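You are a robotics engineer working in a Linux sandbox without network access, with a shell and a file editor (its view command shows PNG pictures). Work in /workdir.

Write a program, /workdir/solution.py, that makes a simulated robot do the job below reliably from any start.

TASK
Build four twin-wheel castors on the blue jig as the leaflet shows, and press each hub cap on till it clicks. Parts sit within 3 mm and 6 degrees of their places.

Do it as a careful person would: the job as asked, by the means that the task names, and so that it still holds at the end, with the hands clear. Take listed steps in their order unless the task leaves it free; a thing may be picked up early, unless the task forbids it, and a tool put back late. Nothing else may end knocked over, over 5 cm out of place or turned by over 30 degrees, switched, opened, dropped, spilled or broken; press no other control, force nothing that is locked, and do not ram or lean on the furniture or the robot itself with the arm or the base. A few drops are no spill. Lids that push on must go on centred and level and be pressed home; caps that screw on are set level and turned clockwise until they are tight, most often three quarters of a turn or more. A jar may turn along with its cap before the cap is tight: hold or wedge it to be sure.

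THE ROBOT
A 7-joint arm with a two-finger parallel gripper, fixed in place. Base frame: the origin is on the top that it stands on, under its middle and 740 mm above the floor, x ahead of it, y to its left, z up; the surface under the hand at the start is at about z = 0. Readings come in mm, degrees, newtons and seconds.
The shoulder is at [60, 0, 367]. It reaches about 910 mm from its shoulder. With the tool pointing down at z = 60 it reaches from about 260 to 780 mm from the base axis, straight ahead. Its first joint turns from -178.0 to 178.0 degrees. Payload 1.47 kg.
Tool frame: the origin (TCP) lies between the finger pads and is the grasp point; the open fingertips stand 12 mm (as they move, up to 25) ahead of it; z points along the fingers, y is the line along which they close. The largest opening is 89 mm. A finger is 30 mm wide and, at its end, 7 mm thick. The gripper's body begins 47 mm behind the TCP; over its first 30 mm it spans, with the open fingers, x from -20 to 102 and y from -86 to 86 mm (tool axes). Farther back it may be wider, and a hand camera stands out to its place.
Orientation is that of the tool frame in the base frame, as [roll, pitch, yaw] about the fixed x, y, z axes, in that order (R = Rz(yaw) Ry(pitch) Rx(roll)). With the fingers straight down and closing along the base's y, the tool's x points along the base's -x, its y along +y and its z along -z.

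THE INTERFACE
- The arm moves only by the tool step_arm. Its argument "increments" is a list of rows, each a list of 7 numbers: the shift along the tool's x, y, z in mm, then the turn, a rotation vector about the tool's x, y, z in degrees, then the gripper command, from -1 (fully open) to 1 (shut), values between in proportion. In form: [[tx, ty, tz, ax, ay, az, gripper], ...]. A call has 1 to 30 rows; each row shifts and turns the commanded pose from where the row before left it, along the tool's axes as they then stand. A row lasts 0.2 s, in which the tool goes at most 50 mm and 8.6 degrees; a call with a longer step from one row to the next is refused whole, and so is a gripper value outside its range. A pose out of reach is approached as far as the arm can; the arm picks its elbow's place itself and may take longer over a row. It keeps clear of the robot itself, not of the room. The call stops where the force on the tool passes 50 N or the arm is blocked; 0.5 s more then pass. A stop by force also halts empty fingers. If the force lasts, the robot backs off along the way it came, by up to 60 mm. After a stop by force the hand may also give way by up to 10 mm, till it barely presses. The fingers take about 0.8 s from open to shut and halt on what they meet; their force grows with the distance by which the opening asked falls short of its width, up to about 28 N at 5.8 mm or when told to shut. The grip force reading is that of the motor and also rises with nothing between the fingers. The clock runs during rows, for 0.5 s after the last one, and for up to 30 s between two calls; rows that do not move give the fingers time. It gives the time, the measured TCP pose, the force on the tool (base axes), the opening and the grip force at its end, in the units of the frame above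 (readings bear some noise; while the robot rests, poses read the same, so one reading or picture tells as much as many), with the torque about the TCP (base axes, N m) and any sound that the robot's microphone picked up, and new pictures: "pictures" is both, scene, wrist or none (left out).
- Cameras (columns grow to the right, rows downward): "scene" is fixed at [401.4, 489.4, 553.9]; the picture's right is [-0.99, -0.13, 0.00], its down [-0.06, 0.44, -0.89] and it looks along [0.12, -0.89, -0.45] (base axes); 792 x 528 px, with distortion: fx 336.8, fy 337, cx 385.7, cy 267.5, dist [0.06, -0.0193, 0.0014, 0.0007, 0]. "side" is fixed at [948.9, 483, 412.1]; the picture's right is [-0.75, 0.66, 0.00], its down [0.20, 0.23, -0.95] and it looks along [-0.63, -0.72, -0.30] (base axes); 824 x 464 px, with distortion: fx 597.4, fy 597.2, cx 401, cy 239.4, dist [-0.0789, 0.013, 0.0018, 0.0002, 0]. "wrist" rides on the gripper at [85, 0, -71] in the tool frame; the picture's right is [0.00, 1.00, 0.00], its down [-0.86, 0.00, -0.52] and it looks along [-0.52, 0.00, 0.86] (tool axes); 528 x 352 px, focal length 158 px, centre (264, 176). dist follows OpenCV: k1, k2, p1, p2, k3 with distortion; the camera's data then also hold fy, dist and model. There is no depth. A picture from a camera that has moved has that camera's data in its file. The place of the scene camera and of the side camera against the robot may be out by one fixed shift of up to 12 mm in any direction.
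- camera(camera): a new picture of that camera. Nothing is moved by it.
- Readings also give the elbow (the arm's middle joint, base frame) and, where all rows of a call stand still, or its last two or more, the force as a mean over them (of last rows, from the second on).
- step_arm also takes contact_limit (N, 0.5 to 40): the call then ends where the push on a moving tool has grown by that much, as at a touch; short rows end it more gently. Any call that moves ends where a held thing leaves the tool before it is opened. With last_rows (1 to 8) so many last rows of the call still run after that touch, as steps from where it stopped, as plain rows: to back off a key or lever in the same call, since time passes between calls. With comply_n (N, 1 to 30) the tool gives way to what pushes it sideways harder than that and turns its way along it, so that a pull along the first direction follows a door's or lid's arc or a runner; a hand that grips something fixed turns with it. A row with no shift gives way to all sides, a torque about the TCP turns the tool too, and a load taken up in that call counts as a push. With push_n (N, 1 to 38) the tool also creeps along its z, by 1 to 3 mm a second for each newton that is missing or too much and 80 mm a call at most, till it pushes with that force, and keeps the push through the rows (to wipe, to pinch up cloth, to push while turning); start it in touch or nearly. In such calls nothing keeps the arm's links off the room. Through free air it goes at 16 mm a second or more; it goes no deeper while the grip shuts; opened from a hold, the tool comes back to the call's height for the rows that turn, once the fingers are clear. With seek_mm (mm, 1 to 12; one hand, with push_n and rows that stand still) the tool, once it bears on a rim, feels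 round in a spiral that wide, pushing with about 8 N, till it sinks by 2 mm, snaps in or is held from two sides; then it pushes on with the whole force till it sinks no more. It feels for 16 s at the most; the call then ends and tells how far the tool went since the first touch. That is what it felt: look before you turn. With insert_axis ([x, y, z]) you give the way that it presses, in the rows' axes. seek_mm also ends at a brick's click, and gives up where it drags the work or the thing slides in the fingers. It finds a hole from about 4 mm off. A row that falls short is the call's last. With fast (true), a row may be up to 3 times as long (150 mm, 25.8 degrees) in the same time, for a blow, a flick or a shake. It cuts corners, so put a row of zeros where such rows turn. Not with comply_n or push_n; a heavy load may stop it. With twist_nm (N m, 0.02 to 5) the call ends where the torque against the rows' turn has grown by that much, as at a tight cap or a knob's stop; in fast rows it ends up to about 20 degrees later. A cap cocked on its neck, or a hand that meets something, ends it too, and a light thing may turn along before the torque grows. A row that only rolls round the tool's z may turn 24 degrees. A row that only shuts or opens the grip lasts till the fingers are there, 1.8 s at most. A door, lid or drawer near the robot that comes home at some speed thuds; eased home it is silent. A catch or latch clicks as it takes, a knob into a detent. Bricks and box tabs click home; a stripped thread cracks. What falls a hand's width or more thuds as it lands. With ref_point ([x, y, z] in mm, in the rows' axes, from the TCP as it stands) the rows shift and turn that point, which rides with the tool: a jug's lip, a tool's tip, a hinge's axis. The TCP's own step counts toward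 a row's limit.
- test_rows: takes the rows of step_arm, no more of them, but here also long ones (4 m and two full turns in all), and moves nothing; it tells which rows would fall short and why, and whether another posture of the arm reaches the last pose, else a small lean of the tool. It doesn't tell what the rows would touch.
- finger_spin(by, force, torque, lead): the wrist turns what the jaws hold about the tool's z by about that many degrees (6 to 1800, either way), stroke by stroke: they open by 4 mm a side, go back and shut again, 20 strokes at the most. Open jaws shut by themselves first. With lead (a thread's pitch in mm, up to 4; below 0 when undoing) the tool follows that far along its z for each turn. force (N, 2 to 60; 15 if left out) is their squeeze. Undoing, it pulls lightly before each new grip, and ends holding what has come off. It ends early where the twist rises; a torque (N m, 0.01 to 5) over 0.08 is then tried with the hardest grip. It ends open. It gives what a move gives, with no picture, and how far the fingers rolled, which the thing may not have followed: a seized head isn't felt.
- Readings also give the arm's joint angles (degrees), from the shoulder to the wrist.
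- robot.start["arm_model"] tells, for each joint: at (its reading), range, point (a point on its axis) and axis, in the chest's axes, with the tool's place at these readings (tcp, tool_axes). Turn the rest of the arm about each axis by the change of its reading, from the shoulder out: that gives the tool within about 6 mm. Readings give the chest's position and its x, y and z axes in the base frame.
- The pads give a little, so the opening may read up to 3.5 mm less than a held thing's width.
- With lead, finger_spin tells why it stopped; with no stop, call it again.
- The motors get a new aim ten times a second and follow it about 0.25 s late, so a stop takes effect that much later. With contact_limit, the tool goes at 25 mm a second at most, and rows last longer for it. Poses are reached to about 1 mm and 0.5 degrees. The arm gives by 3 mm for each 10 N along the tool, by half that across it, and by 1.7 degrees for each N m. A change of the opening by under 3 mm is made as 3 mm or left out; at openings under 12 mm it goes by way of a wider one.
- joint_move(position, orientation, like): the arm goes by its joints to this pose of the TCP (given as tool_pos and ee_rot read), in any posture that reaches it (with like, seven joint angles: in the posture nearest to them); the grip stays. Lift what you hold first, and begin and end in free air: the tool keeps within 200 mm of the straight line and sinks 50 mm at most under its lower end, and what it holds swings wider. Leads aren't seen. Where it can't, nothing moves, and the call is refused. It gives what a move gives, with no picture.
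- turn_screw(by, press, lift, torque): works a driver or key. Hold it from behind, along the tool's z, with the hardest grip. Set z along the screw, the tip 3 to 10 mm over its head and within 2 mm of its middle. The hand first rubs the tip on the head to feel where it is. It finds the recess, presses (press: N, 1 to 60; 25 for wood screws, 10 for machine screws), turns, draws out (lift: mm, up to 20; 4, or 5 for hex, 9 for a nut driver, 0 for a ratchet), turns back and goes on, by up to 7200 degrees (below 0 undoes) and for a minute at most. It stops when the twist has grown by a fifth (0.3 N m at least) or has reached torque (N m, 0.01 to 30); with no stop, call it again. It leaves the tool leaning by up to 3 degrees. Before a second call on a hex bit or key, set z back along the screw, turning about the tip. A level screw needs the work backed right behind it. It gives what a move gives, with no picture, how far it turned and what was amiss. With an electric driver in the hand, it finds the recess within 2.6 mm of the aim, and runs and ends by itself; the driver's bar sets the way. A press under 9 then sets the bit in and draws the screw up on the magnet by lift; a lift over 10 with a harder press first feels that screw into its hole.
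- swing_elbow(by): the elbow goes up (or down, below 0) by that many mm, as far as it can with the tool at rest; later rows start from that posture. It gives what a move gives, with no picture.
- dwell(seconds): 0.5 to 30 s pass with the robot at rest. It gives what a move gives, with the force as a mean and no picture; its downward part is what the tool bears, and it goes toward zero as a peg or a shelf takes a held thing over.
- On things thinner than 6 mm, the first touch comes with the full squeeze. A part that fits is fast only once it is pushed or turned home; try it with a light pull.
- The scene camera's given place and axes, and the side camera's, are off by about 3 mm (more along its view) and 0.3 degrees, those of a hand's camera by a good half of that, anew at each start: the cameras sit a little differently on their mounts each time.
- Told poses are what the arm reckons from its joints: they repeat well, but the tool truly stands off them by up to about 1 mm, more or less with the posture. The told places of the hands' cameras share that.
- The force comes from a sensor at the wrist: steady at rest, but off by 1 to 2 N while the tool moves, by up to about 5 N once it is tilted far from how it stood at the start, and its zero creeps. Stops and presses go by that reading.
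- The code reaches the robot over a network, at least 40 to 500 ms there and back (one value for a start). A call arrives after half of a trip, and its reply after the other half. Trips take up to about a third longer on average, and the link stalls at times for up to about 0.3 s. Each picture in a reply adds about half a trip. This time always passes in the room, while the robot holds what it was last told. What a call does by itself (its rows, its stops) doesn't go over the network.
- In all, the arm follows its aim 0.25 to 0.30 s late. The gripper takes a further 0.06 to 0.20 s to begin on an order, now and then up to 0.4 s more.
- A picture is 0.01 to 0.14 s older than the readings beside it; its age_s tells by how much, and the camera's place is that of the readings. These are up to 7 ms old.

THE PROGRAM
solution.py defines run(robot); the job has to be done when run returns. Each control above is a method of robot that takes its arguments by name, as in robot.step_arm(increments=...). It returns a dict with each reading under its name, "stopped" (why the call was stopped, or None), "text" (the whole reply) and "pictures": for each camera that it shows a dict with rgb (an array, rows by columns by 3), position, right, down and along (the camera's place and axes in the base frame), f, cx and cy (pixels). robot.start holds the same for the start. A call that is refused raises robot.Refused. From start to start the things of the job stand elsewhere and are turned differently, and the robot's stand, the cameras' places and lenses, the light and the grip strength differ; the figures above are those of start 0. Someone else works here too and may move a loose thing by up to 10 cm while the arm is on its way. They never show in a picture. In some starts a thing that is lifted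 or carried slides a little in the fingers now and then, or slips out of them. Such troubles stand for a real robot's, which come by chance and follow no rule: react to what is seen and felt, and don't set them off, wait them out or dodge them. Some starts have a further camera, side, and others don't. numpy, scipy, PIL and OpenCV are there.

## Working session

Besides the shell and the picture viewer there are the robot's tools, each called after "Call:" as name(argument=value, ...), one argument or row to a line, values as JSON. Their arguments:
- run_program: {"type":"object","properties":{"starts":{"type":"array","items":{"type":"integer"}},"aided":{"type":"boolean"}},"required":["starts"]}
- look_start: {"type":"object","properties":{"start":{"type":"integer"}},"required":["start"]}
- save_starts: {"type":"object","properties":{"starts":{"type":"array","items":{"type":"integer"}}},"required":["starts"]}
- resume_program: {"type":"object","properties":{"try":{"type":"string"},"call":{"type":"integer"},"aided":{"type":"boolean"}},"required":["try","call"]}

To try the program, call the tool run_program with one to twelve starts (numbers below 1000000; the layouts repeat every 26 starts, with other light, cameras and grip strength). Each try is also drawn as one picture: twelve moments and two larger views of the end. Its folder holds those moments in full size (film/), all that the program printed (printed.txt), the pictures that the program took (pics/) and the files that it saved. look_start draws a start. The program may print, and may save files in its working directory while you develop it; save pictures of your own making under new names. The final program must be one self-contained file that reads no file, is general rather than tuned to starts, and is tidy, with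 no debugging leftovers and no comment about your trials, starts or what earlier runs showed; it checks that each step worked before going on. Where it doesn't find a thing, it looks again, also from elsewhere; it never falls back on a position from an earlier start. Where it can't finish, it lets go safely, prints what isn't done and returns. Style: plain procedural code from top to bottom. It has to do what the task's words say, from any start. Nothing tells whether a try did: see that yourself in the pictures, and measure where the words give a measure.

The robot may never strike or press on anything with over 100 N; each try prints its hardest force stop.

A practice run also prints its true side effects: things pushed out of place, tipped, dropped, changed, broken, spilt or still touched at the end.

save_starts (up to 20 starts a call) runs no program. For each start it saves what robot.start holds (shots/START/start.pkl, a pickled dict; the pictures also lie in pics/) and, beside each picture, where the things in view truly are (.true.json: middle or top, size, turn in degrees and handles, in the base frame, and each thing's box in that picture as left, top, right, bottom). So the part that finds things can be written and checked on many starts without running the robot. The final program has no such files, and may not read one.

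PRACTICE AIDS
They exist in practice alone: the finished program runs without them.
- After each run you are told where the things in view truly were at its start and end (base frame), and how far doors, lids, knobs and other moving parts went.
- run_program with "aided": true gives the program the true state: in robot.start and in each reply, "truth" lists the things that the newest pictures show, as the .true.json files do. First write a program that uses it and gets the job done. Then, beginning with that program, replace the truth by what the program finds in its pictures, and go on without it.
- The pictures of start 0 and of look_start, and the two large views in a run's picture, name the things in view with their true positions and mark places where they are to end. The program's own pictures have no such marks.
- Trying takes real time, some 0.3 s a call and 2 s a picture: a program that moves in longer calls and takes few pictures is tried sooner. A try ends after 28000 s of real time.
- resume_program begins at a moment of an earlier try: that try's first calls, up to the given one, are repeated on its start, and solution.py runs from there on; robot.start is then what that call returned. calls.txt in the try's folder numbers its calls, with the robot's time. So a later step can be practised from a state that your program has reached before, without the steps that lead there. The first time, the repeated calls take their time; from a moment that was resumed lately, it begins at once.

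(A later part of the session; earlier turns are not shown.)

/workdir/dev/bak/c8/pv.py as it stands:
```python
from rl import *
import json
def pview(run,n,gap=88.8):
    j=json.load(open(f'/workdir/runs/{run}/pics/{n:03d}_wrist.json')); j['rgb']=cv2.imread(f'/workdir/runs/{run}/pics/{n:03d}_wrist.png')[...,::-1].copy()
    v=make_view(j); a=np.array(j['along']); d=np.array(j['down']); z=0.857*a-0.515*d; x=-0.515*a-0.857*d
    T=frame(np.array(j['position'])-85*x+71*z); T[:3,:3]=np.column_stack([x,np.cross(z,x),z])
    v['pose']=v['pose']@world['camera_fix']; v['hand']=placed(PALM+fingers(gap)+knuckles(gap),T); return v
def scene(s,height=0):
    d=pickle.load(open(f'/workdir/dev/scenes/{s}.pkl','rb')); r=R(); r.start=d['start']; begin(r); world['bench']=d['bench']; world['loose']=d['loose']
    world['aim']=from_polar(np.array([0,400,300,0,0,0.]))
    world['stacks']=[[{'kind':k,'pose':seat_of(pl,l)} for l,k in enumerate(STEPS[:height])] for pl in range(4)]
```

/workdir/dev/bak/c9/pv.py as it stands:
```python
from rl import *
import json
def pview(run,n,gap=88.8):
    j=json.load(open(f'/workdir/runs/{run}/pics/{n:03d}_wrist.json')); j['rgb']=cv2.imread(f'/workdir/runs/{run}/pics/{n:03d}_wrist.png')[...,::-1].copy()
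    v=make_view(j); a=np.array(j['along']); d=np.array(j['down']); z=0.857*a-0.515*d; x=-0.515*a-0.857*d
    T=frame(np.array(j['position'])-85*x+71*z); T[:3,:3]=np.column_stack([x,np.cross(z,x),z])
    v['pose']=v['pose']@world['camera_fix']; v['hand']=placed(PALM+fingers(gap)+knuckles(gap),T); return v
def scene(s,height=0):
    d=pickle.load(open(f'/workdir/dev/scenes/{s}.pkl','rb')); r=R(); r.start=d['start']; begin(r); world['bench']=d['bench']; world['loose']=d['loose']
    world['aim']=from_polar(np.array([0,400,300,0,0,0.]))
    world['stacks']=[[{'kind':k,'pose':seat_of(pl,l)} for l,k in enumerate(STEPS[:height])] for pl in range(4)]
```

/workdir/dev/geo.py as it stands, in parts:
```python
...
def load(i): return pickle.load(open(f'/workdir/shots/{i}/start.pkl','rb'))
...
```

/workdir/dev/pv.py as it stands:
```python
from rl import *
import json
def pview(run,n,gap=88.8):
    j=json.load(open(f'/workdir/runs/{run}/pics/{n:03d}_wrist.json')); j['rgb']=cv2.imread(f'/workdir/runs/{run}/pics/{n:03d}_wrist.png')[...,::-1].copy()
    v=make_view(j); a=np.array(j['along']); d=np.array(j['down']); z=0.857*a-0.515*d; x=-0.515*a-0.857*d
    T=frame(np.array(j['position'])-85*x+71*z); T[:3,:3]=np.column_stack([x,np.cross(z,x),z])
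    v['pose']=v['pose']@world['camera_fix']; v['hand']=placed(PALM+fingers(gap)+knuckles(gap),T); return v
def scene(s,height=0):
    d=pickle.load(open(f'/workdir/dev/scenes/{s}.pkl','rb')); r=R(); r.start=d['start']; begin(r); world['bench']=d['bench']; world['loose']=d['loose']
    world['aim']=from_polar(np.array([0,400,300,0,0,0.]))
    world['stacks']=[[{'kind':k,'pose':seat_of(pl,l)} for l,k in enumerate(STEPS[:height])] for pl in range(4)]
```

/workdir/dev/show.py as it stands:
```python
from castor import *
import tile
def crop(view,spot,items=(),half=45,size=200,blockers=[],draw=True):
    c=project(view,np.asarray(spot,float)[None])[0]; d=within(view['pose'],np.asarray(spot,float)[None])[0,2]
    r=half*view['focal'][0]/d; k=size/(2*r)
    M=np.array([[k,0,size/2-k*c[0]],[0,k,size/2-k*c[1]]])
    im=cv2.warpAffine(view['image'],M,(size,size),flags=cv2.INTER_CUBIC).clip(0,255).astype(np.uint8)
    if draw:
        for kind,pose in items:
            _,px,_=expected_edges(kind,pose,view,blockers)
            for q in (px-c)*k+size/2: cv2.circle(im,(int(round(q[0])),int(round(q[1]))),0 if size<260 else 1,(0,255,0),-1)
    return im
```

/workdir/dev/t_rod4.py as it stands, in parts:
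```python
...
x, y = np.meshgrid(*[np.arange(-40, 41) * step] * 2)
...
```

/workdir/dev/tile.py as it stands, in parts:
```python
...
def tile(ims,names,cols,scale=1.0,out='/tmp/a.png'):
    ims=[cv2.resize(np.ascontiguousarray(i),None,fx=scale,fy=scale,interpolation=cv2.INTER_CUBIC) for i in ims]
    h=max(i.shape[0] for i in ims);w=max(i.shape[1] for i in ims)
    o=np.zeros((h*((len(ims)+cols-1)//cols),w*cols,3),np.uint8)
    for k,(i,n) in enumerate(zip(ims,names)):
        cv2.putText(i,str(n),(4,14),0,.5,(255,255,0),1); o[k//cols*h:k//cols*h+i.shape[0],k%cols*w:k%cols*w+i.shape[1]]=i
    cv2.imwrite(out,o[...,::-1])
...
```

```bash
cd /workdir; cmp solution.py dev/bak/final_043.py && echo same; ls runs/043_start150 runs/043_start150/film; ls runs/043_start150/pics | tail -6; tail -5 runs/043_start150/calls.txt | cut -c1-300; cat dev/tile.py
```

```text
same
runs/043_start150:
calls.txt
film
film.png
pics
printed.txt
solution.py

runs/043_start150/film:
00_0s.png
01_48s.png
02_84s.png
03_184s.png
04_286s.png
05_395s.png
06_645s.png
07_848s.png
08_1045s.png
09_1290s.png
10_1509s.png
11_1840s.png
988_wrist.json
988_wrist.png
995_wrist.json
995_wrist.png
999_wrist.json
999_wrist.png
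1198 1834.1 s step_arm
1199 1834.3 s camera
1200 1836.3 s step_arm
1201 1838.9 s step_arm
1202 1839.9 s step_arm
import sys,pickle,numpy as np,cv2
def tile(ims,names,cols,scale=1.0,out='/tmp/a.png'):
    ims=[cv2.resize(np.ascontiguousarray(i),None,fx=scale,fy=scale,interpolation=cv2.INTER_CUBIC) for i in ims]
    h=max(i.shape[0] for i in ims);w=max(i.shape[1] for i in ims)
    o=np.zeros((h*((len(ims)+cols-1)//cols),w*cols,3),np.uint8)
    for k,(i,n) in enumerate(zip(ims,names)):
        cv2.putText(i,str(n),(4,14),0,.5,(255,255,0),1); o[k//cols*h:k//cols*h+i.shape[0],k%cols*w:k%cols*w+i.shape[1]]=i
    cv2.imwrite(out,o[...,::-1])
if __name__=='__main__':
    s=pickle.load(open(sys.argv[1],'rb')); ns=sys.argv[4:] or list(s)
    tile([s[n]['rgb'] for n in ns],ns,int(sys.argv[2]),float(sys.argv[3]))
```

View /workdir/runs/043_start169/film.png

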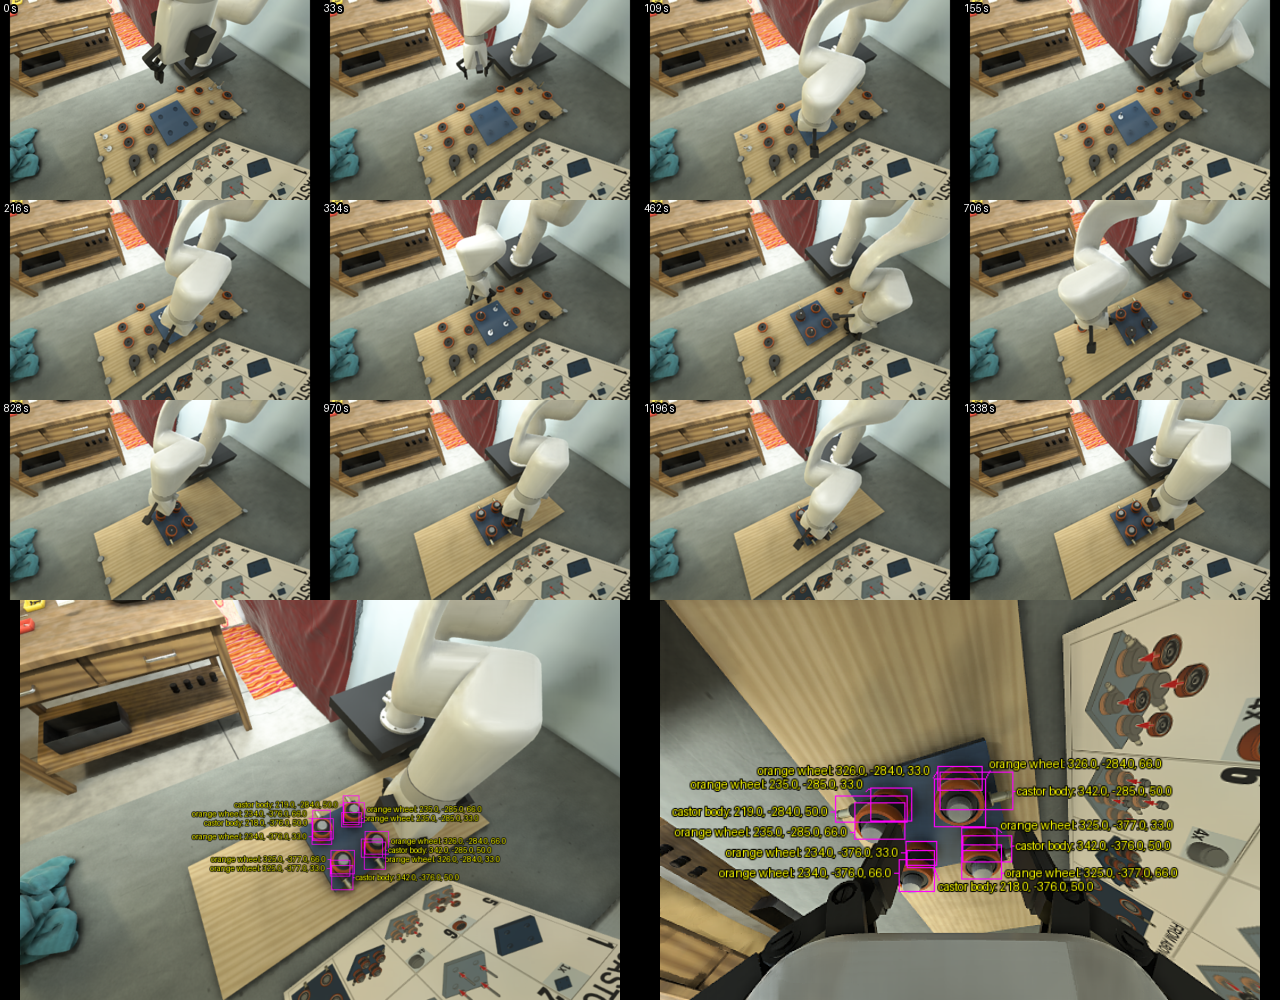

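```bash
cd /workdir/dev && cat > t_end.py <<'EOF'
import sys,glob,json,cv2,numpy as np,tile
J={**{k:(280,170) for k in (3,4,5,12,15,19,21,22,24,25)},6:(280,-30),17:(280,-30),9:(280,-130),13:(280,-330),18:(280,-330),**{k:(370,-280) for k in (0,2,8,16,20)},14:(420,-280),**{k:(460,63) for k in (1,10,11,23)},7:(319,-78)}
ims=[];names=[]
for d in sorted(glob.glob(f'/workdir/runs/{sys.argv[1]}_start*')):
    s=int(d.split('start')[-1]); c=np.array([*J[s%26],70.])
    fs=sorted(glob.glob(d+'/pics/*_wrist.json'),key=lambda f:int(f.split('/')[-1].split('_')[0]))[-12:]
    best=None
    for f in fs:
        j=json.load(open(f)); R=np.array([j['right'],j['down'],j['along']])
        P=np.array([c+(x,y,0) for x in(-55,55) for y in(-55,55)]+[c]); L=(P-j['position'])@R.T; px=L[:,:2]/L[:,2:]*j['f']+(j['cx'],j['cy'])
        m=-px[:4,1].max()+min(px[:4,1].min(),40)*2
        if best is None or m>best[0]: best=(m,f,px[4])
    im=cv2.imread(best[1][:-4]+'png')[...,::-1]; crop=cv2.getRectSubPix(np.ascontiguousarray(im),(200,190),tuple(map(float,best[2])))
    ims.append(crop); names.append(s)
tile.tile(ims,names,4,2.0)
EOF
python3 t_end.py 043; for d in ../runs/043_start*; do echo "$d: $(grep -ci snap $d/calls.txt) $(tail -1 $d/printed.txt)"; done
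```

```text
../runs/043_start150: 0 All four castors are built.
../runs/043_start151: 0 All four castors are built.
../runs/043_start155: 0 All four castors are built.
../runs/043_start157: 0 All four castors are built.
../runs/043_start158: 0 All four castors are built.
../runs/043_start162: 0 All four castors are built.
../runs/043_start163: 0 All four castors are built.
../runs/043_start165: 0 All four castors are built.
../runs/043_start169: 0 All four castors are built.
../runs/043_start170: 0 All four castors are built.
../runs/043_start174: 0 All four castors are built.
../runs/043_start175: 0 All four castors are built.
```

View /tmp/a.png

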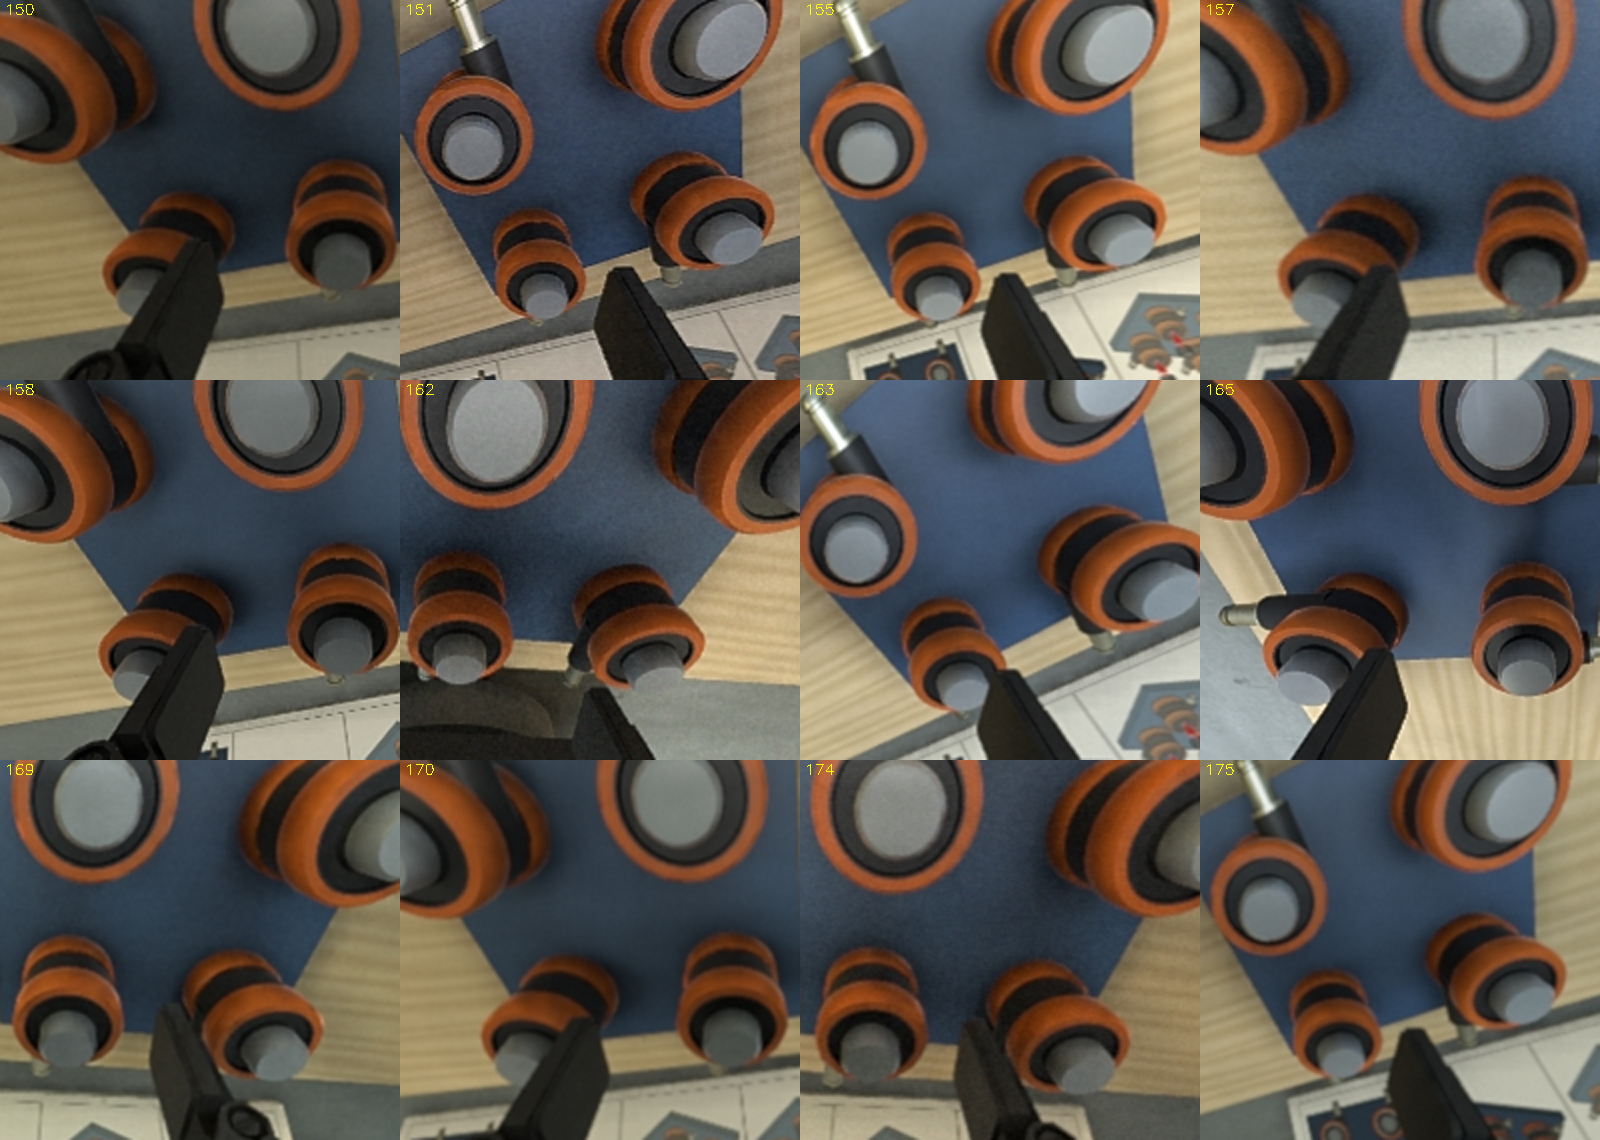

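```bash
cd /workdir; grep -n -i -E 'open\(|pickle|truth|trial|debug|TODO|import |print\(' solution.py; grep -n '#' solution.py | grep -v -- '-----'; python3 - <<'EOF'
import ast
src=open('/workdir/solution.py').read(); t=ast.parse(src)
names=[n.id for n in ast.walk(t) if isinstance(n,ast.Name) and isinstance(n.ctx,ast.Load)]
defs=[n.name for n in t.body if isinstance(n,ast.FunctionDef)]+[x.id for n in t.body if isinstance(n,ast.Assign) for g in n.targets for x in ast.walk(g) if isinstance(x,ast.Name)]
print('unused:',[d for d in defs if d not in names])
EOF
cat runs/043_start174/printed.txt; cat dev/t_148.py; echo; awk '{print $4}' runs/043_start169/calls.txt | tail -130 | uniq -c | awk '{printf "%s%s ", $1, substr($2,1,1)}'; echo; awk 'NR>1{d=$2-p; if(d>9) print p, $0} {p=$2}' runs/043_start174/calls.txt | head -60
```

```text
7:import itertools
9:import cv2
10:import numpy as np
11:from scipy.spatial.transform import Rotation
1726:            print("All four castors are built.")
1729:            print(f"Setback: {trouble}.")
1734:        print(f"Not done: castor {place + 1} lacks {', '.join(missing)}.")
1735:    print("Not done: the last check of the stems' directions.")
175:# Circles that show on the faces, as centre and radius.
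184:# How well a part's edges must match the pictures for it to be taken without a closer look.
186:# How well they must match after a closer look, where no better one of its kind is found.
188:# How a part is gripped: its width, heights for the grip's middle, the stretch of its side that the pads can press.
231:# What the program knows at the moment.
unused: ['run']
Setback: the arm stopped early (short of its aim).
Setback: the arm stopped early (short of its aim).
Setback: the body is no longer where it was.
All four castors are built.
from pv import *
import show,tile,glob
RUN='040_start148'
ns=[int(f.split('/')[-1][:3]) for f in sorted(glob.glob(f'/workdir/runs/{RUN}/pics/*wrist.json'))]
ns.sort()
scene(18); loose=world['loose']; world['loose']=[]
calibrate([pview(RUN,n) for n in (8,12,17)]); print(world['bench'][:3,3],world['camera_fix'][:3,3])
world['stacks']=[[{'kind':'pin','pose':seat_of(p,0)}] if p<2 else [] for p in range(4)]
print([seat_of(p,0)[:3,3].round() for p in range(4)])
if __name__=='__main__':
    sel=[n for n in ns if 278<=n<=594]
    V=[pview(RUN,n) for n in sel]; spot=np.array([350,-362,31.])
    good=[(n,v) for n,v in zip(sel,V) if sharpness(v,spot[None])[0]>0.15]
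    tile.tile([show.crop(v,spot,half=70,size=280) for n,v in good],[f'{n} {sharpness(v,spot[None])[0]:.2f}' for n,v in good],6)

2j 1s 1c 1s 3j 1s 1c 2s 3j 8s 2j 1s 1c 1s 2j 1s 1c 1s 3j 1s 1c 1s 4j 1s 1c 1s 2j 1s 1c 1s 3j 1s 1c 1s 5j 1s 1c 1s 2j 1s 1c 1s 3j 1s 1c 1s 4j 1s 1c 1s 3j 1s 1c 1s 2j 1s 1c 1s 4j 1s 1c 1s 2j 1s 1c 1s 2j 1s 1c 1s 4j 1s 1c 1s 2j 1s 1c 1s 2j 1s 1c 3s 
69.0 65 100.1 s step_arm
162.1 116 174.7 s step_arm
437.9 328 469.2 s step_arm
508.9 362 520.5 s step_arm
747.0 543 778.5 s joint_move
824.0 580 835.2 s step_arm
1251.0 900 1282.0 s step_arm
1551.0 1099 1560.4 s step_arm
```

View /workdir/runs/043_start174/film.png

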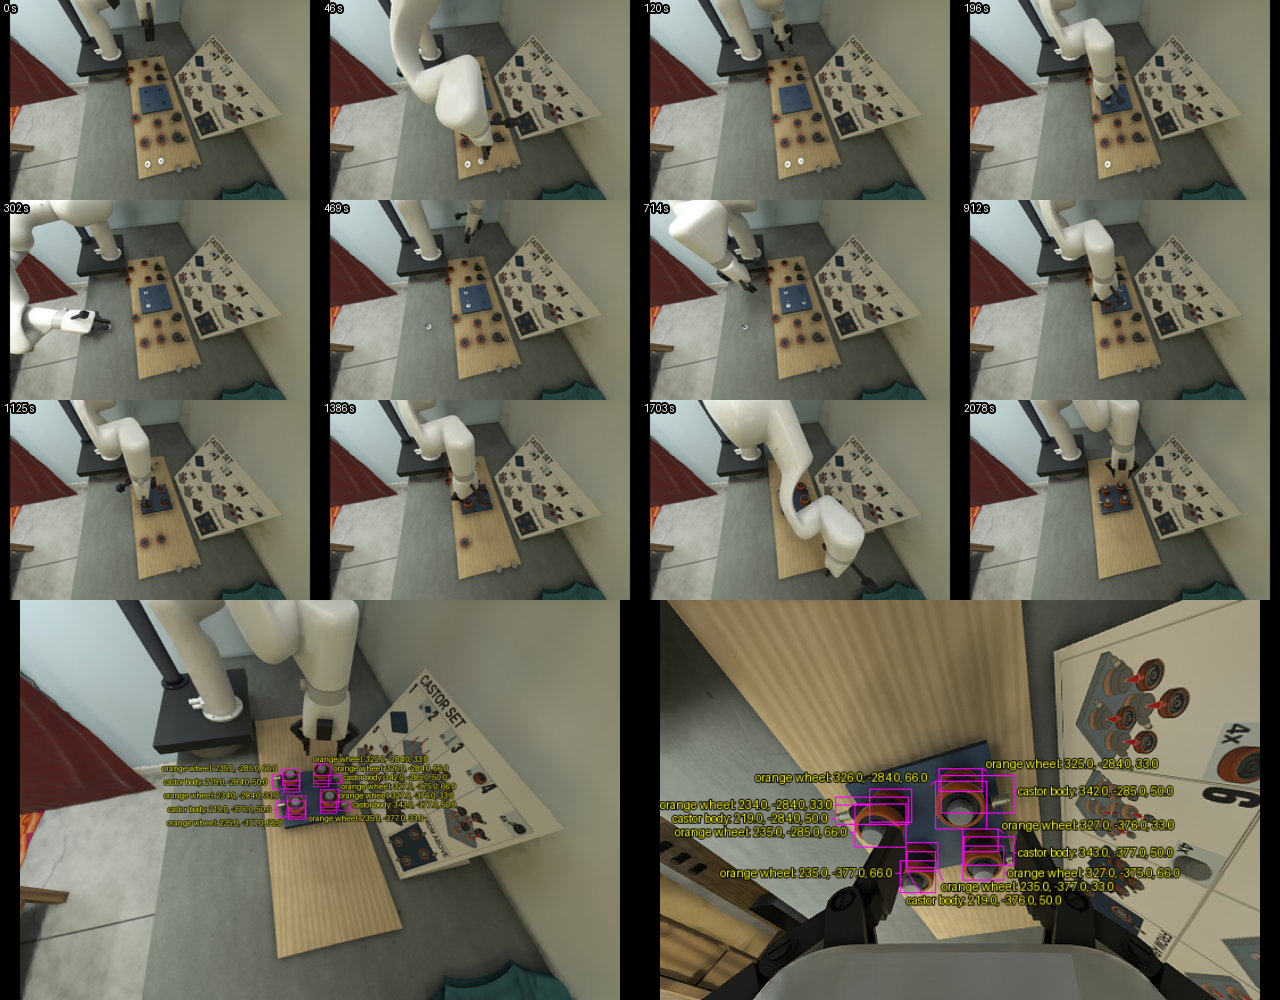

